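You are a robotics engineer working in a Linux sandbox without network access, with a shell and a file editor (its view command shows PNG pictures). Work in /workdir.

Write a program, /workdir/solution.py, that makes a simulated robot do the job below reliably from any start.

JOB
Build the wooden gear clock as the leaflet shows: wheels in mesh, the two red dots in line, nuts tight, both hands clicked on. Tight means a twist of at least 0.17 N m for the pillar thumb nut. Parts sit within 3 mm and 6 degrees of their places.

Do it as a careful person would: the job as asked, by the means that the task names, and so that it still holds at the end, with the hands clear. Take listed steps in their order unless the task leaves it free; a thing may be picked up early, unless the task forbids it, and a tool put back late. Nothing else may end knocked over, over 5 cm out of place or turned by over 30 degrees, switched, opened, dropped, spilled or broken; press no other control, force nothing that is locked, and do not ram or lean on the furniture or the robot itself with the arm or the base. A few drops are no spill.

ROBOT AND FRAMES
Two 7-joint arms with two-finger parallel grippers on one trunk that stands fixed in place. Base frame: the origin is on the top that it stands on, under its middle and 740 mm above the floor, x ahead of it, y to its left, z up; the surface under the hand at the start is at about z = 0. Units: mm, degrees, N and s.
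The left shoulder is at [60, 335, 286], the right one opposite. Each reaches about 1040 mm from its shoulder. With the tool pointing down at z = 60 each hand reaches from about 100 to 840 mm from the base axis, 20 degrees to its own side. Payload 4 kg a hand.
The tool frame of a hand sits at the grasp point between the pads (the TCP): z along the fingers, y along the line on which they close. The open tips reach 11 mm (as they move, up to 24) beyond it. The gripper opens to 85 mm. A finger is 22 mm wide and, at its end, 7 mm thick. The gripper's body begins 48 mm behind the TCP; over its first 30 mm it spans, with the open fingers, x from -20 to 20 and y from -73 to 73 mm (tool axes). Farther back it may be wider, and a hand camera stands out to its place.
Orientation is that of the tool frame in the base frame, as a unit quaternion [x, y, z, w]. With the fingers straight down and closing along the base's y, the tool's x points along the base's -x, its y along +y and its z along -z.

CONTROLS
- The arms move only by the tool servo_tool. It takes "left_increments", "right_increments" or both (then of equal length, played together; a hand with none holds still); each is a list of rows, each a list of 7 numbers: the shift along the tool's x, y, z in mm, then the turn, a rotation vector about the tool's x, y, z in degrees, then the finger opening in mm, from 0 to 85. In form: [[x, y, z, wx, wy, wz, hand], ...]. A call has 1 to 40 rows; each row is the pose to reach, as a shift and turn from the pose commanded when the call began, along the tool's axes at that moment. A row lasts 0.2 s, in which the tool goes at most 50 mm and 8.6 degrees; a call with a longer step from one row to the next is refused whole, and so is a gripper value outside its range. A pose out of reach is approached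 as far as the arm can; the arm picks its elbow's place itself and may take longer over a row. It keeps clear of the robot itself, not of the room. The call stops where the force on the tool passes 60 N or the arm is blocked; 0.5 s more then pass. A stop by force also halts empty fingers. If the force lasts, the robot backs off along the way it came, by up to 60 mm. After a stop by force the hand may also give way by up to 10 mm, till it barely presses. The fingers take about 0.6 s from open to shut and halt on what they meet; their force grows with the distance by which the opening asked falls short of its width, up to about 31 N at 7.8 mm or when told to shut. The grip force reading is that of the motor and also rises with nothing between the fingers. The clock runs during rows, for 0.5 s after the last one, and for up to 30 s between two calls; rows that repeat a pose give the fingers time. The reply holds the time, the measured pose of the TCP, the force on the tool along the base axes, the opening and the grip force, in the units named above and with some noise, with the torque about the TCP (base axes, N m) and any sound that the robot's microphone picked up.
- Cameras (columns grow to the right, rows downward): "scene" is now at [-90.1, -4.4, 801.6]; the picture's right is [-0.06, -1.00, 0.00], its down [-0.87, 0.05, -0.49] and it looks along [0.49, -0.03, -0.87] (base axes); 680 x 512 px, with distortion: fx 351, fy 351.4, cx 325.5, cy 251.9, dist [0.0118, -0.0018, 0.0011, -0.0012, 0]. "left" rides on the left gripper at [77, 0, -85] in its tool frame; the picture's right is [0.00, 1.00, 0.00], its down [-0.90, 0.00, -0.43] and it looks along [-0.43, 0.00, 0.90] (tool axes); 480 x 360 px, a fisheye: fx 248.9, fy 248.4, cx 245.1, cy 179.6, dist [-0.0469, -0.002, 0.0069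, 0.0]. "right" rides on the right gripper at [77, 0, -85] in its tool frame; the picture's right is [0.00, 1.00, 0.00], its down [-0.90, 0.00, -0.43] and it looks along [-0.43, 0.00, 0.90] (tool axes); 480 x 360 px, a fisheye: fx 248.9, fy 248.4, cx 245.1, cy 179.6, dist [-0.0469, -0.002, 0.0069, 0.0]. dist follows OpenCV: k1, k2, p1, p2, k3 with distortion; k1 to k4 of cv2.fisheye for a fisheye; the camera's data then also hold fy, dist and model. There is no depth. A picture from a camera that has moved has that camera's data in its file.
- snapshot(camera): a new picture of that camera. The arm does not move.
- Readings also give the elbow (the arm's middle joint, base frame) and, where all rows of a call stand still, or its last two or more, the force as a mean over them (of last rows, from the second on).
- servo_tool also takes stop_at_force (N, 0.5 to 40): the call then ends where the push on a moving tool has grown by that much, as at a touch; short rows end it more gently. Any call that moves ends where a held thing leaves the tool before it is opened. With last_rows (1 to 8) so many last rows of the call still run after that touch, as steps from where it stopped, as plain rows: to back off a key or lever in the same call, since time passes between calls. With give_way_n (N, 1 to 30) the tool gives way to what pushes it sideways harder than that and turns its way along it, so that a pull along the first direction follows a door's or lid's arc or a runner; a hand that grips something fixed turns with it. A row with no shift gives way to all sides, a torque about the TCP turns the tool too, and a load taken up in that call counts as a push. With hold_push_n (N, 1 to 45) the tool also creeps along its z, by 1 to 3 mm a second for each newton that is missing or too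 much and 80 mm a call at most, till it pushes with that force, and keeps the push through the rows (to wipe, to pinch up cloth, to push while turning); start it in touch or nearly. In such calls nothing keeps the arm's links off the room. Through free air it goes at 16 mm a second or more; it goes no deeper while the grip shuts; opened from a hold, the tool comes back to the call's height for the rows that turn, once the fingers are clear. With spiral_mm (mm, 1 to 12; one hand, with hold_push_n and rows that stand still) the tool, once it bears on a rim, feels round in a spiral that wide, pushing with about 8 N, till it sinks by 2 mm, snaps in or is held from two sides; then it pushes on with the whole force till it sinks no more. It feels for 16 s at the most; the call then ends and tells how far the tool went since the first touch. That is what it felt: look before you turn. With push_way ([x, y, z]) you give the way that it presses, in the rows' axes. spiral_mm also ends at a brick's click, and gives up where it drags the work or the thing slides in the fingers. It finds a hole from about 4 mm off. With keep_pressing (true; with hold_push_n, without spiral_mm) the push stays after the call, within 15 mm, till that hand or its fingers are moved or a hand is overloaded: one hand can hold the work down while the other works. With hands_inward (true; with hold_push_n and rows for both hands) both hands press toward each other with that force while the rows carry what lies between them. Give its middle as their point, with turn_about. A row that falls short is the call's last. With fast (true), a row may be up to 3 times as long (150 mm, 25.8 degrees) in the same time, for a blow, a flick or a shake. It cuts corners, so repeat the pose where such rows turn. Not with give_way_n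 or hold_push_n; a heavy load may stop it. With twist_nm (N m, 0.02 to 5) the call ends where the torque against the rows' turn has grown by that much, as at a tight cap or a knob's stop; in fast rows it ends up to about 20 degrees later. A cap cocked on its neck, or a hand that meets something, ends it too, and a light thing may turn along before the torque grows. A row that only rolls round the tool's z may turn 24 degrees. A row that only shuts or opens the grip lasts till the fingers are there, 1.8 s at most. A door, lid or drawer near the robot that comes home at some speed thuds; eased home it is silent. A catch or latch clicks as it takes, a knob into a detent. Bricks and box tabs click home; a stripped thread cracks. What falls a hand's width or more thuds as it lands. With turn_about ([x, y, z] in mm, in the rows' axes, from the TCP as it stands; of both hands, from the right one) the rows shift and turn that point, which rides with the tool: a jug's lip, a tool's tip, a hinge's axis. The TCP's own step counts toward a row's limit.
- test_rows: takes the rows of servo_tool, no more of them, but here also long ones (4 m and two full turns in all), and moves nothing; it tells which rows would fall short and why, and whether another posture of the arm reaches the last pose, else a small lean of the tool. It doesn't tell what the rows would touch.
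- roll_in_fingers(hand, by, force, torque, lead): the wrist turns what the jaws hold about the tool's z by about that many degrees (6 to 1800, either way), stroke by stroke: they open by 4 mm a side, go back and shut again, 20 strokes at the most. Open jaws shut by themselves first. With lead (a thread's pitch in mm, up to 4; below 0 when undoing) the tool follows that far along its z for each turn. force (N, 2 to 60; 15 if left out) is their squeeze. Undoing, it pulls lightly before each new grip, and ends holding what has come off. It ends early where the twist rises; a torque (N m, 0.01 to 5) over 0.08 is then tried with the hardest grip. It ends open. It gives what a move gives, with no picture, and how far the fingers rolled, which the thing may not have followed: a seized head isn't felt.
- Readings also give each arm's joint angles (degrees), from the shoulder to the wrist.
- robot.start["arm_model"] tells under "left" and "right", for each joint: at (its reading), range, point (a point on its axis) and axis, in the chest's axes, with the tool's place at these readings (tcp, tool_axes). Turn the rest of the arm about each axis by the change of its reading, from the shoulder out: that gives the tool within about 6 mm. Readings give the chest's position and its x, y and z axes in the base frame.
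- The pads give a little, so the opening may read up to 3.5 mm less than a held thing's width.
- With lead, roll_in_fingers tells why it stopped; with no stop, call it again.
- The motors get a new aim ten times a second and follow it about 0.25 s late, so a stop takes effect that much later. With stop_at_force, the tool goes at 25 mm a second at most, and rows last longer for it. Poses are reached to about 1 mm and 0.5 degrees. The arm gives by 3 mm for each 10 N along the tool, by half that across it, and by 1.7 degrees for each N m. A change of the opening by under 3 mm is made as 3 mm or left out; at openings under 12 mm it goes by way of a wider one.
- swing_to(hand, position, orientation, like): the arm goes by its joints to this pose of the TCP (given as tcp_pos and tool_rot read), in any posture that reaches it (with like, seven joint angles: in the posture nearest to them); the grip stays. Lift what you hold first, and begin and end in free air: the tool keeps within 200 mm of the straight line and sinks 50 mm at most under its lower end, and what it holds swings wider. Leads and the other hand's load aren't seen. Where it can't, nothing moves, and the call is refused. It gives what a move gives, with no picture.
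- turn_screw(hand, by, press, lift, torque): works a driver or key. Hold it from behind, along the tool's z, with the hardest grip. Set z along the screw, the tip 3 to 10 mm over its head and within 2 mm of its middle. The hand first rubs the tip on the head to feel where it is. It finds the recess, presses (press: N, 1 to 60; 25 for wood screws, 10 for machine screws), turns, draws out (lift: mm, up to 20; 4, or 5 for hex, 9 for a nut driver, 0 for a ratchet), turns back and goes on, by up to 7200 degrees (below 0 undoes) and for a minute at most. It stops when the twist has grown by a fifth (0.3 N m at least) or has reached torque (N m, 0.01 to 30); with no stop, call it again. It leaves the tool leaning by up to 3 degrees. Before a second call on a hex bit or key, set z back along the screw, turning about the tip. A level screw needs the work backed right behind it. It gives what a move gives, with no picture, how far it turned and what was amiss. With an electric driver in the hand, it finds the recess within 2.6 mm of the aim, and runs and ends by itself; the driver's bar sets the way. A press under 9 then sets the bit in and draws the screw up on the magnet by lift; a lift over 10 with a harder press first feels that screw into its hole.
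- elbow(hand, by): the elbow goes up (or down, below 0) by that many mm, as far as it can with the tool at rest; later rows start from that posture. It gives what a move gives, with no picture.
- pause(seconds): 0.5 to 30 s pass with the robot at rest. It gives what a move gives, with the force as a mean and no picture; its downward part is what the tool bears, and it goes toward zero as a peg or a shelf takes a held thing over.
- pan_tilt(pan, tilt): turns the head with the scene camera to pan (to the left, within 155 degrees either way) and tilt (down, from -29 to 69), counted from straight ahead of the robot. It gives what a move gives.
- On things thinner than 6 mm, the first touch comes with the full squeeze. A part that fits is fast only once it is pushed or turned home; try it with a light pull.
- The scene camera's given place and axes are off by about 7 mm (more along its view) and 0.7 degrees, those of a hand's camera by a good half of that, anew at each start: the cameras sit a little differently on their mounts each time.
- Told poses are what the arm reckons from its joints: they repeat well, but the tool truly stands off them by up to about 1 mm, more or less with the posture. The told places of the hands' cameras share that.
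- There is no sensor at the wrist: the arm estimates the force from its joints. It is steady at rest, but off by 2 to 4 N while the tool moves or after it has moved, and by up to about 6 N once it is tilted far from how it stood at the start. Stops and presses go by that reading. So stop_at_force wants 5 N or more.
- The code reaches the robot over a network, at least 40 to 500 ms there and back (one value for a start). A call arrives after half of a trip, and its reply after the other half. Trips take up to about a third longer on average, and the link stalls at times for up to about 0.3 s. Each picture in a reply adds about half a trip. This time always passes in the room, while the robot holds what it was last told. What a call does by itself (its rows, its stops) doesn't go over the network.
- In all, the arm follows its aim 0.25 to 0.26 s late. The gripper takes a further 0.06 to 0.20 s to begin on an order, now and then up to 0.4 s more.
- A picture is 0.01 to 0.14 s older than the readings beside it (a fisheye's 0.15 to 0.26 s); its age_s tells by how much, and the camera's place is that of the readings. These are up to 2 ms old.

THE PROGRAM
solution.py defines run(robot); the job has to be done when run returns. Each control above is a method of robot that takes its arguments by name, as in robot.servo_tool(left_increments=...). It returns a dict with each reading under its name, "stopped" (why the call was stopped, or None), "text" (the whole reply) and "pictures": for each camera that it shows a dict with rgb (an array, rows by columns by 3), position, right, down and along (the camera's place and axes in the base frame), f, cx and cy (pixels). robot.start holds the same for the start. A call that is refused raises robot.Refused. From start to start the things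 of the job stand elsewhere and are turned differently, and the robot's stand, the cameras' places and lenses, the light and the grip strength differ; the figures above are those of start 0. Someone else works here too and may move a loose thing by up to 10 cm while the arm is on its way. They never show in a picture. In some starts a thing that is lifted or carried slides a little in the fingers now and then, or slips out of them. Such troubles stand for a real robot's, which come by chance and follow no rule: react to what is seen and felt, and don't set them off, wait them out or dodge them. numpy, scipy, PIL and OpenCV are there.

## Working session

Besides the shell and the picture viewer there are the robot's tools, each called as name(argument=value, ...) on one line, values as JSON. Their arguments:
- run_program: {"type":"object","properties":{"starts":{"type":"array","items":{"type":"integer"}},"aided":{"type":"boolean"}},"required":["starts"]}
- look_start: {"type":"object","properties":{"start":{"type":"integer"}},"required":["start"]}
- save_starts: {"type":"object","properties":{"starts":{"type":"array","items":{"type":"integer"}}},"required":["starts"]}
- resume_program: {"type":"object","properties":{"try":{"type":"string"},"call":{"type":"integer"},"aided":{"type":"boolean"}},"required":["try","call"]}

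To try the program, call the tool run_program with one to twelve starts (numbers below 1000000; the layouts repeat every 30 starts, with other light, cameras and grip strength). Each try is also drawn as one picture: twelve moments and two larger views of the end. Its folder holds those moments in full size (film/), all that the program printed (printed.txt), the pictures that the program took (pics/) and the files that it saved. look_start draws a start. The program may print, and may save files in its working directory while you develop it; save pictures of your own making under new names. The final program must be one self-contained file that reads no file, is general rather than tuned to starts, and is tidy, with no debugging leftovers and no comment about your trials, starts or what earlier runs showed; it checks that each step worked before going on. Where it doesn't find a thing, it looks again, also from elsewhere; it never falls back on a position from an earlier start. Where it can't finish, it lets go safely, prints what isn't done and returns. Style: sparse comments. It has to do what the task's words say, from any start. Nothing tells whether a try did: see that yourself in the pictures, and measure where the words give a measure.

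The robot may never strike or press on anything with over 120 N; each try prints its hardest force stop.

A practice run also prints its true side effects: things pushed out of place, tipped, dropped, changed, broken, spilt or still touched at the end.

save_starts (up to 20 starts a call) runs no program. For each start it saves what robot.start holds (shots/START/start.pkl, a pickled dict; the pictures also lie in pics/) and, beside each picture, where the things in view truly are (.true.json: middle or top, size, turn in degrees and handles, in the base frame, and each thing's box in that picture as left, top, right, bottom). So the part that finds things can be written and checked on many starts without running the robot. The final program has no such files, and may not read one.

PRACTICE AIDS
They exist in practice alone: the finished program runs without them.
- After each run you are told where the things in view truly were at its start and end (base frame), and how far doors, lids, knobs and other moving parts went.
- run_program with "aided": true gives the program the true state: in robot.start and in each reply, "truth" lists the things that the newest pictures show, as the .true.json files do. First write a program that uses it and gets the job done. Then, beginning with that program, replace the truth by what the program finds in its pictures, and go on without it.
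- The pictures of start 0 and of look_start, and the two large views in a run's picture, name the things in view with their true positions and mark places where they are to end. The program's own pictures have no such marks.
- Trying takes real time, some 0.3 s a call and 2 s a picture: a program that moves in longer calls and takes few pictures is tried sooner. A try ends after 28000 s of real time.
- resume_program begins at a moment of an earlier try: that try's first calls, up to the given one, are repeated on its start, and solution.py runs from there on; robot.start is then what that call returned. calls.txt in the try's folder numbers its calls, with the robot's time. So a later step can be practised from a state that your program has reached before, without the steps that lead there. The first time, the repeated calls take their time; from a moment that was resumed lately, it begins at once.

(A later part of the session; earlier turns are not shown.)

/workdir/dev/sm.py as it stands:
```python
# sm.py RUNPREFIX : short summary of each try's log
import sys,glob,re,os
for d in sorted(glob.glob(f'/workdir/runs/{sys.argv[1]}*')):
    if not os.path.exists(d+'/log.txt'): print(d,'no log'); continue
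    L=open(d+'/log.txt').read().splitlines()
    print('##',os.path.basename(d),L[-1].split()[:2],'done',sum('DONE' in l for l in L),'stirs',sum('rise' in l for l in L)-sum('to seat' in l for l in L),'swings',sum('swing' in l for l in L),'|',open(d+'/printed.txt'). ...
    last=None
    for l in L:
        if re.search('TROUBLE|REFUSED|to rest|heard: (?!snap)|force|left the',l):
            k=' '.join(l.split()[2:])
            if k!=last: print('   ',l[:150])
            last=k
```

run_program(starts=[61,45,80,33,40,53], aided=true)

```text
start 61: the program ran to its end; ended at 972 s after 607 calls; force stops 0; side effects: none; picture: runs/022_start61/film.png
truly, at the start (base frame, mm): walnut back plate middle [319.0, -16.0, 35.0], turned -95.0 degrees; brass arbor pin middle [245.0, 248.0, 30.0], turned -62.0 degrees; cannon pinion middle [389.0, 191.0, 44.0], turned -98.0 degrees; minute wheel middle [294.0, 317.0, 30.0], turned -98.0 degrees; hour wheel middle [415.0, 299.0, 38.0], turned -98.0 degrees; chapter ring middle [403.0, -275.0, 23.0], turned -90.0 degrees; ring pillar middle [248.0, -175.0, 27.0], turned -90.0 degrees; ring pillar middle [248.0, -255.0, 27.0], turned -90.0 degrees; ring pillar middle [248.0, -335.0, 27.0], turned -90.0 degrees; pillar thumb nut middle [248.0, -215.0, 21.0], turned -90.0 degrees; pillar thumb nut middle [248.0, -295.0, 21.0], turned -90.0 degrees; pillar thumb nut middle [221.0, -409.0, 10.0], turned 176.0 degrees; short black pointer middle [388.0, -249.0, 23.0], turned -90.0 degrees; long black pointer middle [404.0, -301.0, 23.0], turned -90.0 degrees; chapter ring board middle [363.0, -275.0, 12.0], turned -90.0 degrees; gear clock leaflet middle [626.0, 5.0, 133.0], turned -88.0 degrees
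truly, at the end (base frame, mm): walnut back plate middle [329.0, -14.0, 35.0], turned -101.0 degrees; brass arbor pin middle [296.0, 36.0, 41.0], turned -67.0 degrees; cannon pinion middle [329.0, -13.0, 59.0], turned -89.0 degrees; minute wheel middle [296.0, 36.0, 43.0], turned -101.0 degrees; hour wheel middle [329.0, -13.0, 60.0], turned -113.0 degrees; chapter ring middle [329.0, -13.0, 58.0], turned -101.0 degrees; ring pillar middle [381.0, -90.0, 43.0], turned -107.0 degrees; ring pillar middle [237.0, -19.0, 43.0], turned -27.0 degrees; pillar thumb nut middle [381.0, -91.0, 66.0], turned -104.0 degrees; pillar thumb nut middle [421.0, 6.0, 66.0], turned -67.0 degrees; pillar thumb nut middle [221.0, -409.0, 10.0], turned 176.0 degrees; short black pointer middle [388.0, -249.0, 23.0], turned -90.0 degrees; long black pointer middle [404.0, -301.0, 23.0], turned -90.0 degrees; green cloth middle [232.0, 629.0, 17.0], its own corners [[191.0, 744.0, 1.0], [220.0, 652.0, 1.0], [348.0, 533.0, 1.0], [167.0, 592.0, 1.0]], 25% lying open; chapter ring board middle [363.0, -275.0, 12.0], turned -90.0 degrees; wheel rack middle [349.0, 263.0, 13.0], turned -98.0 degrees
Stopped. thumb nut: it does not go onto its seat.
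Not fitted: thumb nut, thumb nut, thumb nut, short hand, long hand.

start 45: the program ran to its end; ended at 1065 s after 708 calls; force stops 0; side effects: none; picture: runs/022_start45/film.png
truly, at the start (base frame, mm): walnut back plate middle [260.0, 85.0, 35.0], turned -84.0 degrees; brass arbor pin middle [177.0, 254.0, 14.0], turned -39.0 degrees; cannon pinion middle [355.0, 295.0, 44.0], turned -83.0 degrees; minute wheel middle [230.0, 391.0, 30.0], turned -83.0 degrees; hour wheel middle [352.0, 406.0, 38.0], turned -83.0 degrees; chapter ring middle [353.0, -175.0, 23.0], turned -90.0 degrees; ring pillar middle [198.0, -75.0, 27.0], turned -90.0 degrees; ring pillar middle [198.0, -155.0, 27.0], turned -90.0 degrees; ring pillar middle [198.0, -235.0, 27.0], turned -90.0 degrees; pillar thumb nut middle [198.0, -115.0, 21.0], turned -90.0 degrees; pillar thumb nut middle [198.0, -195.0, 21.0], turned -90.0 degrees; pillar thumb nut middle [214.0, -350.0, 6.0], turned -69.0 degrees; short black pointer middle [338.0, -149.0, 23.0], turned -90.0 degrees; long black pointer middle [354.0, -201.0, 23.0], turned -90.0 degrees; gear clock leaflet middle [575.0, 107.0, 133.0], turned -91.0 degrees; chapter ring board middle [313.0, -175.0, 12.0], turned -90.0 degrees
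truly, at the end (base frame, mm): walnut back plate middle [260.0, 85.0, 35.0], turned -84.0 degrees; brass arbor pin middle [177.0, 254.0, 14.0], turned -40.0 degrees; cannon pinion middle [260.0, 85.0, 59.0], turned -83.0 degrees; minute wheel middle [230.0, 391.0, 30.0], turned -83.0 degrees; hour wheel middle [352.0, 406.0, 38.0], turned -83.0 degrees; chapter ring middle [353.0, -175.0, 23.0], turned -90.0 degrees; ring pillar middle [198.0, -75.0, 27.0], turned -90.0 degrees; ring pillar middle [198.0, -155.0, 27.0], turned -90.0 degrees; ring pillar middle [198.0, -235.0, 27.0], turned -90.0 degrees; pillar thumb nut middle [198.0, -115.0, 21.0], turned -90.0 degrees; pillar thumb nut middle [198.0, -195.0, 21.0], turned -90.0 degrees; pillar thumb nut middle [214.0, -350.0, 6.0], turned -69.0 degrees; short black pointer middle [338.0, -149.0, 23.0], turned -90.0 degrees; long black pointer middle [354.0, -201.0, 23.0], turned -90.0 degrees; wheel rack middle [297.0, 354.0, 13.0], turned -83.0 degrees
Stopped. arbor pin: it is not to be seen.
Not fitted: arbor pin, minute wheel, hour wheel, ring pillar, ring pillar, ring pillar, chapter ring, thumb nut, thumb nut, thumb nut, short hand, long hand.

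start 80: the program ran to its end; ended at 851 s after 594 calls; force stops 0; side effects: none; picture: runs/022_start80/film.png
truly, at the start (base frame, mm): walnut back plate middle [334.0, 44.0, 35.0], turned -85.0 degrees; brass arbor pin middle [264.0, 269.0, 19.0], turned -178.0 degrees; cannon pinion middle [399.0, 231.0, 44.0], turned -90.0 degrees; minute wheel middle [287.0, 340.0, 30.0], turned -90.0 degrees; hour wheel middle [409.0, 341.0, 38.0], turned -90.0 degrees; chapter ring middle [391.0, -230.0, 23.0], turned -93.0 degrees; ring pillar middle [242.0, -122.0, 27.0], turned -93.0 degrees; ring pillar middle [238.0, -202.0, 27.0], turned -93.0 degrees; ring pillar middle [232.0, -299.0, 24.0], turned -24.0 degrees; pillar thumb nut middle [240.0, -162.0, 21.0], turned -93.0 degrees; pillar thumb nut middle [235.0, -241.0, 21.0], turned -93.0 degrees; pillar thumb nut middle [150.0, -329.0, 6.0], turned 36.0 degrees; short black pointer middle [378.0, -203.0, 23.0], turned -93.0 degrees; long black pointer middle [391.0, -256.0, 23.0], turned -93.0 degrees; gear clock leaflet middle [617.0, 124.0, 133.0], turned -90.0 degrees; wheel rack middle [349.0, 295.0, 13.0], turned -90.0 degrees
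truly, at the end (base frame, mm): walnut back plate middle [334.0, 44.0, 35.0], turned -85.0 degrees; brass arbor pin middle [288.0, 82.0, 41.0], turned -6.0 degrees; cannon pinion middle [334.0, 44.0, 59.0], turned -89.0 degrees; minute wheel middle [288.0, 82.0, 43.0], turned -116.0 degrees; hour wheel middle [334.0, 44.0, 60.0], turned -101.0 degrees; chapter ring middle [391.0, -230.0, 23.0], turned -93.0 degrees; ring pillar middle [405.0, -16.0, 43.0], turned -88.0 degrees; ring pillar middle [351.0, 135.0, 67.0], turned -90.0 degrees; ring pillar middle [351.0, 134.0, 43.0], turned -12.0 degrees; pillar thumb nut middle [240.0, -161.0, 21.0], turned -93.0 degrees; pillar thumb nut middle [235.0, -241.0, 21.0], turned -93.0 degrees; pillar thumb nut middle [150.0, -329.0, 6.0], turned 36.0 degrees; short black pointer middle [378.0, -203.0, 23.0], turned -93.0 degrees; long black pointer middle [391.0, -256.0, 23.0], turned -93.0 degrees; wheel rack middle [349.0, 296.0, 13.0], turned -90.0 degrees; green cloth middle [232.0, 679.0, 17.0], its own corners [[191.0, 794.0, 1.0], [220.0, 702.0, 1.0], [348.0, 583.0, 1.0], [167.0, 642.0, 1.0]], 25% lying open
Stopped. ring pillar: it has not gone home.
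Not fitted: ring pillar, ring pillar, chapter ring, thumb nut, thumb nut, thumb nut, short hand, long hand.

start 33: the program ran to its end; ended at 1485 s after 769 calls; force stops 0; side effects: none; picture: runs/022_start33/film.png
truly, at the start (base frame, mm): walnut back plate middle [303.0, -15.0, 35.0], turned -89.0 degrees; brass arbor pin middle [362.0, 169.0, 30.0], turned -173.0 degrees; cannon pinion middle [402.0, 168.0, 44.0], turned -90.0 degrees; minute wheel middle [291.0, 279.0, 30.0], turned -90.0 degrees; hour wheel middle [413.0, 278.0, 38.0], turned -90.0 degrees; chapter ring middle [403.0, -275.0, 23.0], turned -90.0 degrees; ring pillar middle [248.0, -175.0, 27.0], turned -90.0 degrees; ring pillar middle [229.0, -253.0, 24.0], turned 38.0 degrees; ring pillar middle [233.0, -335.0, 25.0], turned 1.0 degrees; pillar thumb nut middle [248.0, -215.0, 21.0], turned -90.0 degrees; pillar thumb nut middle [272.0, -298.0, 18.0], turned -14.0 degrees; pillar thumb nut middle [240.0, -429.0, 6.0], turned -166.0 degrees; short black pointer middle [388.0, -249.0, 23.0], turned -90.0 degrees; long black pointer middle [404.0, -301.0, 23.0], turned -90.0 degrees; chapter ring board middle [363.0, -275.0, 12.0], turned -90.0 degrees; gear clock leaflet middle [623.0, -27.0, 133.0], turned -90.0 degrees
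truly, at the end (base frame, mm): walnut back plate middle [314.0, -2.0, 35.0], turned -95.0 degrees; brass arbor pin middle [276.0, 43.0, 41.0], turned -171.0 degrees; cannon pinion middle [314.0, -2.0, 59.0], turned -101.0 degrees; minute wheel middle [276.0, 43.0, 43.0], turned -89.0 degrees; hour wheel middle [314.0, -3.0, 60.0], turned -99.0 degrees; chapter ring middle [315.0, -2.0, 58.0], turned -95.0 degrees; ring pillar middle [374.0, -73.0, 43.0], turned -96.0 degrees; pillar thumb nut middle [374.0, -73.0, 66.0], turned -106.0 degrees; pillar thumb nut middle [345.0, 85.0, 66.0], turned -167.0 degrees; pillar thumb nut middle [223.0, -19.0, 66.0], turned -167.0 degrees; short black pointer middle [325.0, 10.0, 74.0], turned -41.0 degrees; long black pointer middle [329.0, -32.0, 82.0], turned -155.0 degrees; green cloth middle [232.0, 629.0, 17.0], its own corners [[191.0, 744.0, 1.0], [220.0, 652.0, 1.0], [348.0, 533.0, 1.0], [167.0, 592.0, 1.0]], 25% lying open; chapter ring board middle [363.0, -275.0, 12.0], turned -90.0 degrees; wheel rack middle [352.0, 233.0, 13.0], turned -90.0 degrees
The clock is built.

start 40: the program ran to its end; ended at 1312 s after 726 calls; force stops 0; side effects: none; picture: runs/022_start40/film.png
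truly, at the start (base frame, mm): walnut back plate middle [333.0, -10.0, 35.0], turned -90.0 degrees; brass arbor pin middle [337.0, 157.0, 30.0], turned -4.0 degrees; cannon pinion middle [393.0, 180.0, 44.0], turned -90.0 degrees; minute wheel middle [281.0, 290.0, 30.0], turned -90.0 degrees; hour wheel middle [403.0, 290.0, 38.0], turned -90.0 degrees; chapter ring middle [403.0, -275.0, 23.0], turned -90.0 degrees; ring pillar middle [248.0, -175.0, 27.0], turned -90.0 degrees; ring pillar middle [248.0, -255.0, 27.0], turned -90.0 degrees; ring pillar middle [248.0, -335.0, 27.0], turned -90.0 degrees; pillar thumb nut middle [248.0, -215.0, 21.0], turned -90.0 degrees; pillar thumb nut middle [248.0, -295.0, 21.0], turned -90.0 degrees; pillar thumb nut middle [169.0, -366.0, 6.0], turned 123.0 degrees; short black pointer middle [388.0, -249.0, 23.0], turned -90.0 degrees; long black pointer middle [404.0, -301.0, 23.0], turned -90.0 degrees; chapter ring board middle [363.0, -275.0, 12.0], turned -90.0 degrees; gear clock leaflet middle [621.0, 36.0, 133.0], turned -89.0 degrees
truly, at the end (base frame, mm): walnut back plate middle [333.0, -7.0, 35.0], turned -91.0 degrees; brass arbor pin middle [291.0, 36.0, 41.0], turned -6.0 degrees; cannon pinion middle [334.0, -7.0, 59.0], turned -82.0 degrees; minute wheel middle [291.0, 36.0, 43.0], turned -88.0 degrees; hour wheel middle [333.0, -7.0, 60.0], turned -81.0 degrees; chapter ring middle [333.0, -7.0, 58.0], turned -91.0 degrees; ring pillar middle [398.0, -73.0, 43.0], turned -90.0 degrees; pillar thumb nut middle [398.0, -73.0, 66.0], turned -97.0 degrees; pillar thumb nut middle [244.0, -30.0, 66.0], turned -108.0 degrees; pillar thumb nut middle [358.0, 82.0, 66.0], turned 116.0 degrees; short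 black pointer middle [342.0, 7.0, 74.0], turned -33.0 degrees; long black pointer middle [350.0, -36.0, 82.0], turned -151.0 degrees; green cloth middle [232.0, 629.0, 17.0], its own corners [[191.0, 744.0, 1.0], [220.0, 652.0, 1.0], [348.0, 533.0, 1.0], [167.0, 592.0, 1.0]], 25% lying open; chapter ring board middle [363.0, -275.0, 12.0], turned -90.0 degrees; wheel rack middle [343.0, 245.0, 13.0], turned -90.0 degrees
The clock is built.

start 53: the program ran to its end; ended at 172 s after 119 calls; force stops 0; side effects: none; picture: runs/022_start53/film.png
truly, at the start (base frame, mm): walnut back plate middle [234.0, -11.0, 35.0], turned -92.0 degrees; brass arbor pin middle [219.0, 174.0, 32.0], turned -94.0 degrees; cannon pinion middle [344.0, 175.0, 44.0], turned -94.0 degrees; minute wheel middle [240.0, 293.0, 30.0], turned -94.0 degrees; hour wheel middle [362.0, 284.0, 38.0], turned -94.0 degrees; chapter ring middle [330.0, -287.0, 23.0], turned -95.0 degrees; ring pillar middle [185.0, -173.0, 27.0], turned -95.0 degrees; ring pillar middle [206.0, -262.0, 24.0], turned -91.0 degrees; ring pillar middle [170.0, -332.0, 27.0], turned -95.0 degrees; pillar thumb nut middle [181.0, -213.0, 21.0], turned -95.0 degrees; pillar thumb nut middle [174.0, -293.0, 21.0], turned -95.0 degrees; pillar thumb nut middle [123.0, -403.0, 6.0], turned -62.0 degrees; short black pointer middle [318.0, -259.0, 23.0], turned -95.0 degrees; long black pointer middle [329.0, -313.0, 23.0], turned -95.0 degrees; gear clock leaflet middle [577.0, 13.0, 133.0], turned -91.0 degrees; chapter ring board middle [290.0, -283.0, 12.0], turned -95.0 degrees
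truly, at the end (base frame, mm): walnut back plate middle [234.0, -11.0, 35.0], turned -92.0 degrees; brass arbor pin middle [219.0, 174.0, 32.0], turned -94.0 degrees; cannon pinion middle [344.0, 175.0, 44.0], turned -94.0 degrees; minute wheel middle [240.0, 293.0, 30.0], turned -94.0 degrees; hour wheel middle [362.0, 284.0, 38.0], turned -94.0 degrees; chapter ring middle [330.0, -287.0, 23.0], turned -95.0 degrees; ring pillar middle [185.0, -173.0, 27.0], turned -95.0 degrees; ring pillar middle [206.0, -262.0, 24.0], turned -91.0 degrees; ring pillar middle [170.0, -332.0, 27.0], turned -95.0 degrees; pillar thumb nut middle [181.0, -213.0, 21.0], turned -95.0 degrees; pillar thumb nut middle [174.0, -293.0, 21.0], turned -95.0 degrees; pillar thumb nut middle [123.0, -403.0, 6.0], turned -62.0 degrees; short black pointer middle [318.0, -259.0, 23.0], turned -95.0 degrees; long black pointer middle [329.0, -313.0, 23.0], turned -95.0 degrees; chapter ring board middle [290.0, -283.0, 12.0], turned -95.0 degrees; green cloth middle [182.0, 629.0, 17.0], its own corners [[141.0, 744.0, 1.0], [170.0, 652.0, 1.0], [298.0, 533.0, 1.0], [117.0, 592.0, 1.0]], 25% lying open
Stopped. the left camera does not agree with the arm.
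Not fitted: cannon pinion, arbor pin, minute wheel, hour wheel, ring pillar, ring pillar, ring pillar, chapter ring, thumb nut, thumb nut, thumb nut, short hand, long hand.
```

```bash
cd /workdir/dev; python3 sm.py 022; grep -h 'calibrated\|plate?' ../runs/022_start53/log.txt | cut -c1-220
```

```text
## 022_start33 ['766', '1480s'] done 13 stirs 24 swings 3 | The clock is built.
    531 864s TROUBLE thumb nut it does not go onto its seat
## 022_start40 ['723', '1307s'] done 13 stirs 12 swings 3 | The clock is built.
## 022_start45 ['705', '1056s'] done 1 stirs 0 swings 11 | ted: arbor pin, minute wheel, hour wheel, ring pillar, ring pillar, ring pillar, chapter ring, thumb nut, thumb nut, thumb nut, short hand, long hand.
    136 192s TROUBLE arbor pin the left hand cannot get at it
    325 471s TROUBLE arbor pin it is not to be seen
## 022_start53 ['114', '163s'] done 0 stirs 0 swings 2 | ion, arbor pin, minute wheel, hour wheel, ring pillar, ring pillar, ring pillar, chapter ring, thumb nut, thumb nut, thumb nut, short hand, long hand.
## 022_start61 ['604', '967s'] done 8 stirs 18 swings 3 | Stopped. thumb nut: it does not go onto its seat. Not fitted: thumb nut, thumb nut, thumb nut, short hand, long hand.
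    456 770s TROUBLE thumb nut it has not screwed down tight
    507 836s TROUBLE thumb nut it does not go onto its seat
## 022_start80 ['590', '845s'] done 5 stirs 6 swings 4 | topped. ring pillar: it has not gone home. Not fitted: ring pillar, ring pillar, chapter ring, thumb nut, thumb nut, thumb nut, short hand, long hand.
    128 208s grip left 322.7 [263.3 271.7 38.3] 270.4 -30 to rest T101
    161 260s grip left 209.3 [410.4 55.7 58.3] 274.7 -40 to rest T0
    293 433s    ! servo_tool heard: thud | stopped in row 7 (left hand): the held thing left the tool; the commanded pose is now the measured one
    294 434s TROUBLE hour wheel it slipped out of the fingers
    336 489s TROUBLE hour wheel it has slid in the fingers
    454 644s TROUBLE ring pillar it has slid in the fingers
    494 698s TROUBLE ring pillar it has not stayed on its seat
    542 775s TROUBLE ring pillar it has not gone home
24 35s plate? [[[328.5 -297.8 -9.75] 72.8 0.82] [[233.9 -11.1 0.22] -2.09 0.66]]
40 60s calibrated left [-3.22 4.92 -0.63 0.30 0.24 -0.02] [328.5 -295.0 -9.83] 73.1 2.23 [0.29 0.29 0.27 0.29 0.79 0.00] ERR[94.5 -285.4 -9.90] T0 S75.1
60 80s plate? [[[233.8 -10.8 -0.03] -2.06 0.66] [[327.7 -297.3 -9.26] -175.3 0.67]]
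76 107s calibrated left [-2.43 4.55 -0.07 0.01 -0.03 0.21] [327.9 -294.0 -10.4] -174.9 2.33 [0.28 0.31 0.29 0.26 0.79 0.00] ERR[93.7 -284.4 -10.5] T0 S-172.9
98 136s plate? [[[328.0 -297.5 -9.59] -41.1 0.86] [[233.5 -11.0 0.04] -2.02 0.65]]
114 163s calibrated left [-2.11 4.85 -0.27 0.26 -0.10 0.32] [328.2 -295.0 -10.2] -42.7 2.40 [0.28 0.28 0.30 0.28 0.82 0.00] ERR[94.2 -285.4 -10.2] T0 S-40.7
```

```bash
cd /workdir/runs/022_start61; awk '$1>=395' log.txt | grep -v 'inspected\|== step\|   ~\|   near\|offset' | cut -c1-165 | head -75
```

```text
403 514s grip right 12.1 [247.5 -217.4 43.1] -277.5 -8 to seat
410 521s hover [-0.71 -0.03 -0.84] 0.73 ERR[-1.20 -2.30 -0.30] T0
412 525s closed 21.7 [-0.39 0.36 0.31] [-1.00 -1.80 1.10] J [60 29 28 144 -26 17 -107]
414 526s in hand [-3.70 0.00 27.2] [0.00 0.00 -0.00] [-0.00 -0.00 -0.03] 0.72 ERR[-1.60 -2.20 -0.30] T0
420 532s in hand [-3.70 0.00 27.2] [0.00 0.00 -0.00] [0.00 0.00 -0.03] 0.63 ERR[-1.70 -1.90 -0.80] T0
420 532s    plate [-0.52 0.14 0.00] 0.25 0.77 ERR[-0.70 -2.10 -0.90] T0 S0.4
424 536s in hand [-3.70 -0.00 27.2] [0.00 -0.00 0.00] [0.00 0.00 0.24] 0.68 ERR[-1.10 -2.10 0.10] T0
424 536s    plate [-0.71 0.06 0.00] -0.08 0.74 ERR[-1.10 -1.90 -0.90] T0 S0.3
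426 540s    rise [0.71 0.07 4.04] [-2.50 1.60 1.70] True
427 544s    rise [0.72 0.33 3.84] [0.90 -2.30 7.10] False
428 548s    rise [1.13 -0.27 0.84] [1.40 -0.80 7.10] False
434 554s    plate [0.04 -0.86 0.00] 0.56 0.70 ERR[-1.40 -1.80 -0.90] T0 S-0.1
434 554s seated? [-0.47 0.14 0.71] 0.00 0.00 0.72 ERR[-2.20 -2.50 -0.20] T0
439 561s nut [384.5 -84.5 66.3] 0.70 ERR[-0.50 -0.50 -0.20] T0
443 600s rolled [-0.53 -0.65 -2.65] 32.5 None [[walnut b [325.0 -15.0 35.0] -94.0 0] [pillar t [385.0 -85.0 71.0] 103.0 0]]
445 645s rolled [-1.73 -1.55 -5.05] 31.5 None [[walnut b [325.0 -15.0 35.0] -95.0 0] [pillar t [385.0 -86.0 69.0] -76.0 0]]
447 690s rolled [-1.73 -1.75 -7.65] 31.5 None [[walnut b [325.0 -15.0 35.0] -95.0 0] [pillar t [385.0 -86.0 68.0] 104.0 0]]
448 764s    ! roll_in_fingers stopped: the twist at the wrist rose to the torque asked for
449 764s rolled [-5.33 -5.65 -7.25] 31.5 the twist at the wrist rose to the torque asked for [[walnut b [329.0 -13.0 35.0] -101.0 0] [pillar t [381.0 -90.0 66.0] -10
456 770s    plate [6.09 2.28 0.00] 0.98 0.64 ERR[-0.30 -1.50 -0.90] T0 S7.9
456 770s seated? [-0.00 0.01 6.11] 0.00 0.00 0.01 ERR[9.50 6.70 11.2] T0
456 770s TROUBLE thumb nut it has not screwed down tight
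460 773s    plate [0.06 0.14 0.00] 0.24 0.65 ERR[-0.20 -1.30 -0.90] T0 S8.2
460 773s seated? [-0.13 -0.13 5.02] 0.00 0.00 0.07 ERR[9.70 7.00 10.2] T0
469 780s grip right 24.2 [247.7 -297.3 45.0] -292.5 -16 to seat
476 787s hover [-0.55 0.05 -0.78] 0.70 ERR[-0.80 -2.10 0.80] T0
478 791s closed 20.3 [0.09 0.09 0.26] [-0.50 -0.40 2.40] J [51 32 33 144 -14 20 -119]
480 792s in hand [-7.85 0.00 27.1] [0.00 0.05 -0.00] [-0.00 0.00 -1.91] 0.68 ERR[-1.80 -1.10 0.80] T0
486 799s in hand [-7.85 -0.00 27.1] [0.00 0.02 -0.00] [-0.00 0.00 -0.62] 0.46 ERR[-1.00 -2.00 0.30] T0
486 799s    plate [-0.44 -0.32 0.00] 0.20 0.68 ERR[-0.70 -1.70 -0.90] T0 S8.4
490 803s in hand [-7.85 -0.00 27.1] [0.00 0.01 0.00] [0.00 0.00 -0.50] 0.47 ERR[-1.00 -1.50 0.70] T0
490 803s    plate [-0.19 0.01 0.00] 0.42 0.72 ERR[-0.90 -1.70 -0.90] T0 S8.8
492 806s    rise [0.32 -0.49 7.08] [0.30 -0.20 1.40] True
493 810s    rise [0.36 0.55 6.88] [-0.50 -0.40 6.40] False
494 814s    rise [0.92 0.38 6.88] [1.50 -0.20 5.90] False
495 818s    rise [-1.08 1.07 7.08] [-1.30 1.40 6.90] False
496 823s    rise [0.13 -0.16 7.08] [-0.20 1.50 8.00] False
496 823s    oops it does not go onto its seat
502 827s    plate [0.22 0.27 0.00] 0.55 0.69 ERR[-0.50 -0.40 -0.90] T0 S8.9
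505 834s set down [-0.28 0.09 1.38] [-0.70 -3.20 1.20] True -277.3 -16.0
507 836s TROUBLE thumb nut it does not go onto its seat
519 852s grip left 7.93 [422.1 8.71 86.2] 90.0 0 to seat
526 858s hover [-0.27 -0.39 0.65] 0.79 ERR[1.80 0.30 0.60] T0
528 862s closed 21.3 [-0.33 -0.12 -0.79] [0.20 -2.00 0.80] J [51 39 15 97 -13 46 59]
530 863s in hand [-0.05 0.00 25.0] [-0.00 0.00 0.00] [-0.00 -0.00 0.03] 0.65 ERR[0.50 0.30 -0.40] T0
536 868s in hand [-0.05 0.00 25.0] [-0.00 0.00 0.00] [0.00 0.00 0.02] 0.56 ERR[0.40 -0.20 0.40] T0
536 868s    plate [2.82 1.52 0.00] -0.12 0.67 ERR[2.40 1.10 -0.30] T0 S8.8
540 872s in hand [-0.05 0.00 25.0] [-0.00 0.00 0.00] [-0.00 -0.00 0.01] 0.49 ERR[0.20 0.50 -0.00] T0
540 872s    plate [-0.35 -0.67 0.00] 0.71 0.64 ERR[2.00 0.50 -0.30] T0 S9.5
542 875s    rise [0.20 0.08 6.00] [-1.00 0.30 -1.10] True
543 879s    rise [0.56 -0.43 5.60] [-3.00 1.00 8.10] False
544 884s    rise [0.67 -0.40 5.70] [-0.40 0.30 7.70] False
545 888s    rise [0.57 0.55 5.70] [0.80 0.60 7.40] False
546 892s    rise [0.80 -0.36 5.60] [1.20 -1.70 8.40] False
546 892s    oops it does not go onto its seat
552 897s    plate [0.44 -0.34 0.00] -0.13 0.65 ERR[2.80 0.80 -0.30] T0 S8.7
555 904s set down [0.51 -0.24 0.30] [-1.10 1.10 0.40] True 90.2 0.16
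557 906s TROUBLE thumb nut it does not go onto its seat
566 912s grip left 7.71 [424.1 7.73 86.3] 90.0 0 to seat
573 918s hover [-0.21 -0.41 0.14] 0.77 ERR[1.90 0.30 0.10] T0
575 922s closed 20.3 [-0.02 0.39 -0.35] [0.60 -0.20 -1.50] J [50 39 13 96 -11 46 58]
577 924s in hand [0.31 0.00 25.5] [0.00 0.00 -0.00] [0.00 0.00 -0.00] 0.63 ERR[0.90 0.30 -0.90] T0
583 928s in hand [0.31 -0.00 25.5] [0.00 0.00 0.00] [-0.00 0.00 -0.00] 0.50 ERR[0.20 0.20 -0.60] T0
583 928s    plate [-0.78 0.39 0.00] 0.21 0.69 ERR[2.00 1.20 -0.30] T0 S8.9
587 933s in hand [0.31 -0.00 25.5] [0.00 0.00 -0.00] [0.00 0.00 -0.02] 0.58 ERR[0.90 0.70 -0.50] T0
587 933s    plate [-0.31 -0.48 0.00] 0.73 0.64 ERR[1.70 0.70 -0.30] T0 S9.6
589 936s    rise [0.24 0.13 5.36] [-1.10 0.20 -0.30] True
590 940s    rise [0.58 -0.30 5.26] [-1.10 1.60 6.20] False
591 944s    rise [0.47 -0.60 5.26] [-1.00 1.00 7.20] False
592 948s    rise [0.40 -0.43 5.26] [-0.90 1.70 7.90] False
593 952s    rise [0.24 0.69 5.07] [-0.30 0.90 9.00] False
593 952s    oops it does not go onto its seat
599 957s    plate [0.74 -0.47 0.00] -0.43 0.66 ERR[2.80 0.70 -0.30] T0 S8.4
602 964s set down [-0.36 -0.39 -0.14] [-0.50 -1.00 -1.20] True 89.8 -0.16
604 967s TROUBLE thumb nut it does not go onto its seat
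```

```bash
cd /workdir/dev; sed -n '440,449p' ../runs/022_start61/calls.txt; cat > x1.py <<'EOF'
import numpy as np
def T(robot):
    o=robot.snapshot(camera='right')
    return [(t['name'][:6],t['centre'],t['yaw']) for t in o['truth'] if 'plate' in t['name'] or ('nut' in t['name'] and t['centre'][2]>50)]
def run(robot):
    f=open('log.txt','w')
    def P(*a): print(*a,file=f,flush=True)
    P(T(robot))
    o=robot.roll_in_fingers(hand='right',by=540,force=15,torque=.07,lead=1.)
    P(o['text']); P(T(robot))
    o=robot.servo_tool(right_increments=[[0,0,0,0,0,0,0]]*3); P('closed',o['right_finger_gap'],o['right_wrist_torque'],T(robot))
    for k in range(22):
        o=robot.servo_tool(right_increments=[[0,0,0,0,0,1.5,0],[0,0,0,0,0,3,0],[0,0,0,0,0,3,0],[0,0,0,0,0,3,0]])
        P(3*k+3,o['right_wrist_torque'],o['right_ft_force'],o['right_finger_gap'],T(robot))
    o=robot.servo_tool(right_increments=[[0,0,0,0,0,0,33]]*2); P('opened',o['right_wrist_torque'],T(robot))
EOF
cp x1.py ../solution.py
```

```text
440 562.6 s servo_tool
441 564.9 s servo_tool
442 600.3 s roll_in_fingers
443 600.5 s snapshot
444 644.6 s roll_in_fingers
445 644.8 s snapshot
446 690.2 s roll_in_fingers
447 690.4 s snapshot
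448 763.7 s roll_in_fingers
449 763.8 s snapshot
```

resume_program(try="022_start61", call=447, aided=true)

```text
start 61: the program ran to its end; ended at 756 s after 51 calls; force stops 0; side effects: none; picture: runs/023_start61/film.png
truly, at the start (base frame, mm): walnut back plate middle [319.0, -16.0, 35.0], turned -95.0 degrees; brass arbor pin middle [245.0, 248.0, 30.0], turned -62.0 degrees; cannon pinion middle [389.0, 191.0, 44.0], turned -98.0 degrees; minute wheel middle [294.0, 317.0, 30.0], turned -98.0 degrees; hour wheel middle [415.0, 299.0, 38.0], turned -98.0 degrees; chapter ring middle [403.0, -275.0, 23.0], turned -90.0 degrees; ring pillar middle [248.0, -175.0, 27.0], turned -90.0 degrees; ring pillar middle [248.0, -255.0, 27.0], turned -90.0 degrees; ring pillar middle [248.0, -335.0, 27.0], turned -90.0 degrees; pillar thumb nut middle [248.0, -215.0, 21.0], turned -90.0 degrees; pillar thumb nut middle [248.0, -295.0, 21.0], turned -90.0 degrees; pillar thumb nut middle [221.0, -409.0, 10.0], turned 176.0 degrees; short black pointer middle [388.0, -249.0, 23.0], turned -90.0 degrees; long black pointer middle [404.0, -301.0, 23.0], turned -90.0 degrees; chapter ring board middle [363.0, -275.0, 12.0], turned -90.0 degrees; gear clock leaflet middle [626.0, 5.0, 133.0], turned -88.0 degrees
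truly, at the end (base frame, mm): walnut back plate middle [325.0, -16.0, 35.0], turned -95.0 degrees; brass arbor pin middle [287.0, 30.0, 41.0], turned -62.0 degrees; cannon pinion middle [325.0, -16.0, 59.0], turned -83.0 degrees; minute wheel middle [287.0, 30.0, 43.0], turned -96.0 degrees; hour wheel middle [325.0, -16.0, 60.0], turned -107.0 degrees; chapter ring middle [325.0, -15.0, 58.0], turned -95.0 degrees; ring pillar middle [358.0, 71.0, 43.0], turned -91.0 degrees; ring pillar middle [385.0, -87.0, 43.0], turned -102.0 degrees; ring pillar middle [234.0, -31.0, 43.0], turned -22.0 degrees; pillar thumb nut middle [384.0, -87.0, 68.0], turned -47.0 degrees; pillar thumb nut middle [248.0, -295.0, 21.0], turned -90.0 degrees; pillar thumb nut middle [221.0, -409.0, 10.0], turned 176.0 degrees; short black pointer middle [388.0, -249.0, 23.0], turned -90.0 degrees; long black pointer middle [404.0, -301.0, 23.0], turned -90.0 degrees; chapter ring board middle [363.0, -275.0, 12.0], turned -90.0 degrees; gear clock leaflet middle [626.0, 5.0, 133.0], turned -88.0 degrees
```

```bash
cd /workdir/runs; cat 023*/log.txt | cut -c1-260
```

```text
[('walnut', [325.0, -15.0, 35.0], -95.0), ('pillar', [385.0, -86.0, 68.0], 104.0)]
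time: 714.7
left_tcp_pos: [330.0, 469.8, 360.2]
left_tool_rot: [-0.707, 0.708, 0.001, 0.003]
left_ft_force: [0.4, -2.7, -2.8]
left_mean force: [0.41, -2.69, -2.85]
left_wrist_torque: [0.35, -0.03, -0.04]
left_finger_gap: 85.0
left_grasp_force: 0.1
left_joint angles: [17.1, -3.2, 42.4, 99.1, 2.4, 83.1, 115.1]
left_elbow: [44.0, 341.9, 705.9]
right_tcp_pos: [382.6, -86.8, 84.7]
right_tool_rot: [0.914, -0.405, 0.009, 0.001]
right_ft_force: [-0.6, -1.0, 1.2]
right_mean force: [-0.45, -1.07, 1.3]
right_wrist_torque: [0.03, -0.02, -0.08]
right_finger_gap: 31.5
right_grasp_force: 0.0
right_joint angles: [52.0, 31.6, 20.2, 113.4, -15.8, 37.3, -69.8]
right_elbow: [201.1, -158.1, 643.1]
chest position: [-0.1, 0.0, 285.8]
chest axes: [[1.0, 0.0, 0.0], [0.0, 1.0, 0.0], [0.0, 0.0, 1.0]]
head pan, tilt: [-2.0, 60.0]
fingers rolled: 72.0
strokes: 3
stopped: the twist at the wrist rose to the torque asked for
[('walnut', [325.0, -16.0, 35.0], -95.0), ('pillar', [384.0, -87.0, 68.0], 18.0)]
closed 20.3 [0.05, 0.23, -0.08] [('walnut', [325.0, -16.0, 35.0], -95.0), ('pillar', [384.0, -87.0, 68.0], 18.0)]
3 [-0.07, 0.01, -0.05] [-0.7, 0.1, 0.6] 20.3 [('walnut', [325.0, -16.0, 35.0], -95.0), ('pillar', [384.0, -87.0, 68.0], 16.0)]
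6 [0.12, -0.04, -0.04] [-0.7, -0.5, 0.8] 20.3 [('walnut', [325.0, -16.0, 35.0], -95.0), ('pillar', [384.0, -87.0, 68.0], 12.0)]
9 [-0.15, -0.06, -0.04] [-0.2, 1.6, 1.1] 20.3 [('walnut', [325.0, -16.0, 35.0], -95.0), ('pillar', [384.0, -87.0, 68.0], 9.0)]
12 [0.05, 0.07, -0.01] [-0.3, 0.0, 0.0] 20.3 [('walnut', [325.0, -16.0, 35.0], -95.0), ('pillar', [384.0, -87.0, 68.0], 7.0)]
15 [-0.2, 0.29, -0.05] [0.6, 0.6, 1.5] 20.3 [('walnut', [325.0, -16.0, 35.0], -95.0), ('pillar', [384.0, -87.0, 68.0], 4.0)]
18 [0.36, 0.07, -0.03] [0.4, -2.7, 2.1] 20.3 [('walnut', [325.0, -16.0, 35.0], -95.0), ('pillar', [384.0, -87.0, 68.0], 1.0)]
21 [-0.34, 0.28, -0.06] [0.5, 1.6, 0.6] 20.3 [('walnut', [325.0, -16.0, 35.0], -95.0), ('pillar', [384.0, -87.0, 68.0], -3.0)]
24 [0.02, 0.04, -0.05] [-0.7, 0.4, -1.3] 20.3 [('walnut', [325.0, -16.0, 35.0], -95.0), ('pillar', [384.0, -87.0, 68.0], -5.0)]
27 [-0.11, 0.05, -0.08] [-0.8, 0.2, 0.5] 20.3 [('walnut', [325.0, -16.0, 35.0], -95.0), ('pillar', [384.0, -87.0, 68.0], -8.0)]
30 [0.03, 0.26, 0.04] [-0.1, -0.4, 0.6] 20.3 [('walnut', [325.0, -16.0, 35.0], -95.0), ('pillar', [384.0, -87.0, 68.0], -11.0)]
33 [0.28, 0.19, 0.07] [-0.2, -1.9, 1.4] 20.3 [('walnut', [325.0, -16.0, 35.0], -95.0), ('pillar', [384.0, -87.0, 68.0], -14.0)]
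36 [0.18, -0.08, -0.1] [-1.9, 0.0, 0.7] 20.3 [('walnut', [325.0, -16.0, 35.0], -95.0), ('pillar', [384.0, -87.0, 68.0], -17.0)]
39 [-0.06, 0.24, -0.16] [0.8, 0.1, 1.5] 20.3 [('walnut', [325.0, -16.0, 35.0], -95.0), ('pillar', [384.0, -87.0, 68.0], -20.0)]
42 [-0.14, -0.02, -0.06] [-0.8, 1.1, 0.4] 20.3 [('walnut', [325.0, -16.0, 35.0], -95.0), ('pillar', [384.0, -87.0, 68.0], -23.0)]
45 [-0.18, 0.06, 0.04] [-1.1, 1.6, -0.5] 20.3 [('walnut', [325.0, -16.0, 35.0], -95.0), ('pillar', [384.0, -87.0, 68.0], -26.0)]
48 [-0.29, 0.28, -0.11] [0.6, 1.7, 0.3] 20.3 [('walnut', [325.0, -16.0, 35.0], -95.0), ('pillar', [384.0, -87.0, 68.0], -29.0)]
51 [0.18, -0.22, -0.06] [-1.3, -1.1, 0.4] 20.3 [('walnut', [325.0, -16.0, 35.0], -95.0), ('pillar', [384.0, -87.0, 68.0], -32.0)]
54 [0.14, 0.13, 0.0] [0.0, -0.9, 1.0] 20.3 [('walnut', [325.0, -16.0, 35.0], -95.0), ('pillar', [384.0, -87.0, 68.0], -35.0)]
57 [-0.14, -0.13, 0.02] [-1.1, 1.1, -0.8] 20.3 [('walnut', [325.0, -16.0, 35.0], -95.0), ('pillar', [384.0, -87.0, 68.0], -38.0)]
60 [0.03, -0.06, -0.03] [-0.8, -0.8, 1.6] 20.3 [('walnut', [325.0, -16.0, 35.0], -95.0), ('pillar', [384.0, -87.0, 68.0], -41.0)]
63 [-0.03, 0.34, -0.05] [1.1, 0.5, 1.1] 20.3 [('walnut', [325.0, -16.0, 35.0], -95.0), ('pillar', [384.0, -87.0, 68.0], -44.0)]
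66 [-0.02, 0.22, -0.06] [0.2, -0.3, 0.7] 20.3 [('walnut', [325.0, -16.0, 35.0], -95.0), ('pillar', [384.0, -87.0, 68.0], -47.0)]
opened [-0.02, 0.14, -0.18] [('walnut', [325.0, -16.0, 35.0], -95.0), ('pillar', [384.0, -87.0, 68.0], -47.0)]
```

```bash
cd /workdir/dev; cat > x1.py <<'EOF'
import numpy as np
def T(robot):
    o=robot.snapshot(camera='right')
    return [(t['centre'],t['yaw']) for t in o['truth'] if 'plate' in t['name'] or ('nut' in t['name'] and t['centre'][2]>50)]
def run(robot):
    f=open('log.txt','w')
    def P(*a): print(*a,file=f,flush=True)
    o=robot.roll_in_fingers(hand='right',by=480,force=15,torque=.25,lead=1.)
    P(o['text'][-90:]); P(T(robot))
    o=robot.servo_tool(right_increments=[[0,0,0,0,0,-20,32],[0,0,0,0,0,-45,32]])
    o=robot.servo_tool(right_increments=[[0,0,0,0,0,0,0]]*3); P('closed',o['right_finger_gap'],T(robot))
    for k in range(26):
        o=robot.servo_tool(right_increments=[[0,0,0,0,0,2,0],[0,0,0,0,0,4,0]])
        tz=[o['right_wrist_torque'][2]]+[robot.pause(seconds=.5)['right_wrist_torque'][2] for _ in range(4)]
        P(4*k+4,'%.2f'%np.mean(tz),'%.2f'%np.std(tz),o['right_ft_force'],o['right_finger_gap'],T(robot))
    o=robot.servo_tool(right_increments=[[0,0,0,0,0,0,33]]*2); P('opened',o['right_wrist_torque'],T(robot))
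EOF
sed -i 's/\[\[0,0,0,0,0,-20,32\],\[0,0,0,0,0,-45,32\]\]/[[0,0,0,0,0,-22,32],[0,0,0,0,0,-45,32]]/' x1.py; cp x1.py ../solution.py
```

```text
(no output)
```

resume_program(try="022_start61", call=447, aided=true)

```text
start 61: the program ran to its end; ended at 915 s after 163 calls; force stops 0; side effects: none; picture: runs/024_start61/film.png
truly, at the start (base frame, mm): walnut back plate middle [319.0, -16.0, 35.0], turned -95.0 degrees; brass arbor pin middle [245.0, 248.0, 30.0], turned -62.0 degrees; cannon pinion middle [389.0, 191.0, 44.0], turned -98.0 degrees; minute wheel middle [294.0, 317.0, 30.0], turned -98.0 degrees; hour wheel middle [415.0, 299.0, 38.0], turned -98.0 degrees; chapter ring middle [403.0, -275.0, 23.0], turned -90.0 degrees; ring pillar middle [248.0, -175.0, 27.0], turned -90.0 degrees; ring pillar middle [248.0, -255.0, 27.0], turned -90.0 degrees; ring pillar middle [248.0, -335.0, 27.0], turned -90.0 degrees; pillar thumb nut middle [248.0, -215.0, 21.0], turned -90.0 degrees; pillar thumb nut middle [248.0, -295.0, 21.0], turned -90.0 degrees; pillar thumb nut middle [221.0, -409.0, 10.0], turned 176.0 degrees; short black pointer middle [388.0, -249.0, 23.0], turned -90.0 degrees; long black pointer middle [404.0, -301.0, 23.0], turned -90.0 degrees; chapter ring board middle [363.0, -275.0, 12.0], turned -90.0 degrees; gear clock leaflet middle [626.0, 5.0, 133.0], turned -88.0 degrees
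truly, at the end (base frame, mm): walnut back plate middle [325.0, -16.0, 35.0], turned -97.0 degrees; brass arbor pin middle [288.0, 31.0, 41.0], turned -63.0 degrees; cannon pinion middle [325.0, -16.0, 59.0], turned -85.0 degrees; minute wheel middle [288.0, 31.0, 43.0], turned -97.0 degrees; hour wheel middle [325.0, -16.0, 60.0], turned -109.0 degrees; chapter ring middle [325.0, -15.0, 58.0], turned -97.0 degrees; ring pillar middle [360.0, 70.0, 43.0], turned -93.0 degrees; ring pillar middle [233.0, -28.0, 43.0], turned -23.0 degrees; pillar thumb nut middle [381.0, -89.0, 66.0], turned -155.0 degrees; pillar thumb nut middle [248.0, -295.0, 21.0], turned -90.0 degrees; pillar thumb nut middle [221.0, -409.0, 10.0], turned 176.0 degrees; short black pointer middle [388.0, -249.0, 23.0], turned -90.0 degrees; long black pointer middle [404.0, -301.0, 23.0], turned -90.0 degrees; chapter ring board middle [363.0, -275.0, 12.0], turned -90.0 degrees; gear clock leaflet middle [626.0, 5.0, 133.0], turned -88.0 degrees; wheel rack middle [349.0, 263.0, 13.0], turned -98.0 degrees
```

```bash
cd /workdir/runs; cat 024*/log.txt | cut -c1-200
```

```text
 1.0, 0.0], [0.0, 0.0, 1.0]]
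head pan, tilt: [-2.0, 60.0]
fingers rolled: 480.0
strokes: 8
[([324.0, -17.0, 35.0], -97.0), ([382.0, -89.0, 66.0], -96.0)]
closed 20.3 [([324.0, -17.0, 35.0], -97.0), ([382.0, -90.0, 66.0], -96.0)]
4 0.30 0.06 [-2.5, -1.2, 0.8] 20.6 [([324.0, -17.0, 35.0], -97.0), ([382.0, -90.0, 66.0], -97.0)]
8 -0.01 0.16 [-0.6, -3.6, 1.5] 21.3 [([324.0, -17.0, 35.0], -97.0), ([381.0, -90.0, 66.0], -99.0)]
12 -0.08 0.02 [-0.7, -0.3, 1.6] 21.3 [([324.0, -17.0, 35.0], -97.0), ([381.0, -90.0, 66.0], -102.0)]
16 -0.03 0.06 [1.6, -3.4, 0.1] 21.3 [([324.0, -17.0, 35.0], -97.0), ([381.0, -90.0, 66.0], -104.0)]
20 -0.09 0.02 [-0.5, 0.7, 0.1] 21.3 [([324.0, -17.0, 35.0], -97.0), ([381.0, -90.0, 66.0], -108.0)]
24 0.07 0.09 [0.1, -1.6, 1.5] 21.3 [([324.0, -17.0, 35.0], -97.0), ([381.0, -90.0, 66.0], -112.0)]
28 -0.09 0.03 [-1.8, -1.4, 2.6] 21.3 [([324.0, -17.0, 35.0], -97.0), ([381.0, -90.0, 66.0], -116.0)]
32 -0.20 0.04 [-1.8, 0.7, -0.5] 21.3 [([324.0, -17.0, 35.0], -97.0), ([381.0, -90.0, 66.0], -120.0)]
36 0.02 0.02 [-1.9, -3.4, 3.4] 21.3 [([324.0, -17.0, 35.0], -97.0), ([381.0, -90.0, 66.0], -124.0)]
40 0.20 0.09 [-2.9, -2.4, 2.6] 21.7 [([324.0, -17.0, 35.0], -97.0), ([381.0, -90.0, 66.0], -125.0)]
44 0.03 0.06 [-1.3, -1.0, 2.3] 21.7 [([324.0, -16.0, 35.0], -97.0), ([381.0, -90.0, 66.0], -128.0)]
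48 0.08 0.09 [-0.9, -1.0, 1.0] 21.7 [([324.0, -16.0, 35.0], -97.0), ([381.0, -90.0, 66.0], -131.0)]
52 0.05 0.02 [-1.7, -0.3, 2.4] 21.7 [([324.0, -16.0, 35.0], -97.0), ([381.0, -90.0, 66.0], -134.0)]
56 0.01 0.05 [-0.2, -2.9, -0.2] 22.0 [([325.0, -16.0, 35.0], -97.0), ([381.0, -90.0, 66.0], -135.0)]
60 0.08 0.12 [0.4, -0.7, 0.7] 22.0 [([325.0, -16.0, 35.0], -98.0), ([381.0, -90.0, 66.0], -136.0)]
64 -0.16 0.08 [-1.8, -2.5, 0.7] 22.0 [([325.0, -16.0, 35.0], -97.0), ([381.0, -90.0, 66.0], -136.0)]
68 -0.10 0.11 [-0.3, -0.7, -0.3] 22.0 [([325.0, -16.0, 35.0], -97.0), ([381.0, -90.0, 66.0], -136.0)]
72 0.01 0.02 [-3.7, 0.3, -0.2] 21.7 [([325.0, -16.0, 35.0], -98.0), ([381.0, -90.0, 66.0], -138.0)]
76 0.03 0.08 [-0.8, -0.6, 1.3] 21.7 [([325.0, -16.0, 35.0], -98.0), ([381.0, -90.0, 66.0], -140.0)]
80 -0.01 0.08 [-3.4, 0.6, 2.3] 21.3 [([325.0, -16.0, 35.0], -97.0), ([381.0, -90.0, 66.0], -141.0)]
84 -0.24 0.08 [0.0, -2.1, 1.6] 20.6 [([325.0, -16.0, 35.0], -97.0), ([381.0, -89.0, 66.0], -140.0)]
88 -0.22 0.05 [-0.2, -2.8, 3.1] 20.3 [([325.0, -16.0, 35.0], -97.0), ([381.0, -89.0, 66.0], -141.0)]
92 0.02 0.01 [0.5, 0.1, 1.9] 20.3 [([324.0, -16.0, 35.0], -97.0), ([381.0, -90.0, 66.0], -144.0)]
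96 0.04 0.03 [3.3, -1.2, 1.4] 20.3 [([324.0, -16.0, 35.0], -97.0), ([381.0, -90.0, 66.0], -148.0)]
100 0.08 0.11 [-0.6, 0.0, 2.0] 20.3 [([324.0, -16.0, 35.0], -97.0), ([381.0, -90.0, 66.0], -151.0)]
104 -0.08 0.02 [-1.2, -3.0, 1.7] 20.3 [([325.0, -16.0, 35.0], -97.0), ([381.0, -89.0, 66.0], -155.0)]
opened [-0.03, 0.2, -0.07] [([325.0, -16.0, 35.0], -97.0), ([381.0, -89.0, 66.0], -155.0)]
```

```bash
cd /workdir/dev; cat > x1.py <<'EOF'
import numpy as np
def T(robot):
    o=robot.snapshot(camera='right')
    L=[t for t in o['truth'] if 'plate' in t['name'] or ('nut' in t['name'] and t['centre'][2]>50)]
    return [(t['centre'],t['yaw']) for t in L], L[1]['yaw']-L[0]['yaw']
def run(robot):
    f=open('log.txt','w')
    def P(*a): print(*a,file=f,flush=True)
    P([t for t in robot.snapshot(camera='right')['truth'] if 'nut' in t['name']][0])
    for tq in (.25,.25,.25,.32,.32,.4,.4,.5):
        o=robot.roll_in_fingers(hand='right',by=180,force=15,torque=tq,lead=1.)
        P(tq,o['time'],o['text'][o['text'].index('fingers rolled'):].replace('\n',' | ')[:70],o['right_tcp_pos'],T(robot))
EOF
cp x1.py ../solution.py
```

```text
(no output)
```

resume_program(try="024_start61", call=449, aided=true)

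```text
start 61: the program ran to its end; ended at 860 s after 17 calls; force stops 0; side effects: none; picture: runs/025_start61/film.png
truly, at the start (base frame, mm): walnut back plate middle [319.0, -16.0, 35.0], turned -95.0 degrees; brass arbor pin middle [245.0, 248.0, 30.0], turned -62.0 degrees; cannon pinion middle [389.0, 191.0, 44.0], turned -98.0 degrees; minute wheel middle [294.0, 317.0, 30.0], turned -98.0 degrees; hour wheel middle [415.0, 299.0, 38.0], turned -98.0 degrees; chapter ring middle [403.0, -275.0, 23.0], turned -90.0 degrees; ring pillar middle [248.0, -175.0, 27.0], turned -90.0 degrees; ring pillar middle [248.0, -255.0, 27.0], turned -90.0 degrees; ring pillar middle [248.0, -335.0, 27.0], turned -90.0 degrees; pillar thumb nut middle [248.0, -215.0, 21.0], turned -90.0 degrees; pillar thumb nut middle [248.0, -295.0, 21.0], turned -90.0 degrees; pillar thumb nut middle [221.0, -409.0, 10.0], turned 176.0 degrees; short black pointer middle [388.0, -249.0, 23.0], turned -90.0 degrees; long black pointer middle [404.0, -301.0, 23.0], turned -90.0 degrees; chapter ring board middle [363.0, -275.0, 12.0], turned -90.0 degrees; gear clock leaflet middle [626.0, 5.0, 133.0], turned -88.0 degrees
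truly, at the end (base frame, mm): walnut back plate middle [426.0, -16.0, 35.0], turned 174.0 degrees; brass arbor pin middle [473.0, 23.0, 41.0], turned -152.0 degrees; cannon pinion middle [427.0, -15.0, 59.0], turned -172.0 degrees; minute wheel middle [473.0, 23.0, 43.0], turned 175.0 degrees; hour wheel middle [427.0, -15.0, 60.0], turned 163.0 degrees; chapter ring middle [427.0, -15.0, 58.0], turned 174.0 degrees; ring pillar middle [513.0, -49.0, 43.0], turned 179.0 degrees; ring pillar middle [412.0, 75.0, 43.0], turned -112.0 degrees; pillar thumb nut middle [355.0, -74.0, 66.0], turned 163.0 degrees; pillar thumb nut middle [248.0, -295.0, 21.0], turned -90.0 degrees; pillar thumb nut middle [221.0, -409.0, 10.0], turned 176.0 degrees; short black pointer middle [388.0, -249.0, 23.0], turned -90.0 degrees; long black pointer middle [404.0, -301.0, 23.0], turned -90.0 degrees; chapter ring board middle [363.0, -275.0, 12.0], turned -90.0 degrees; gear clock leaflet middle [636.0, 4.0, 133.0], turned -88.0 degrees; wheel rack middle [349.0, 263.0, 13.0], turned -98.0 degrees
```

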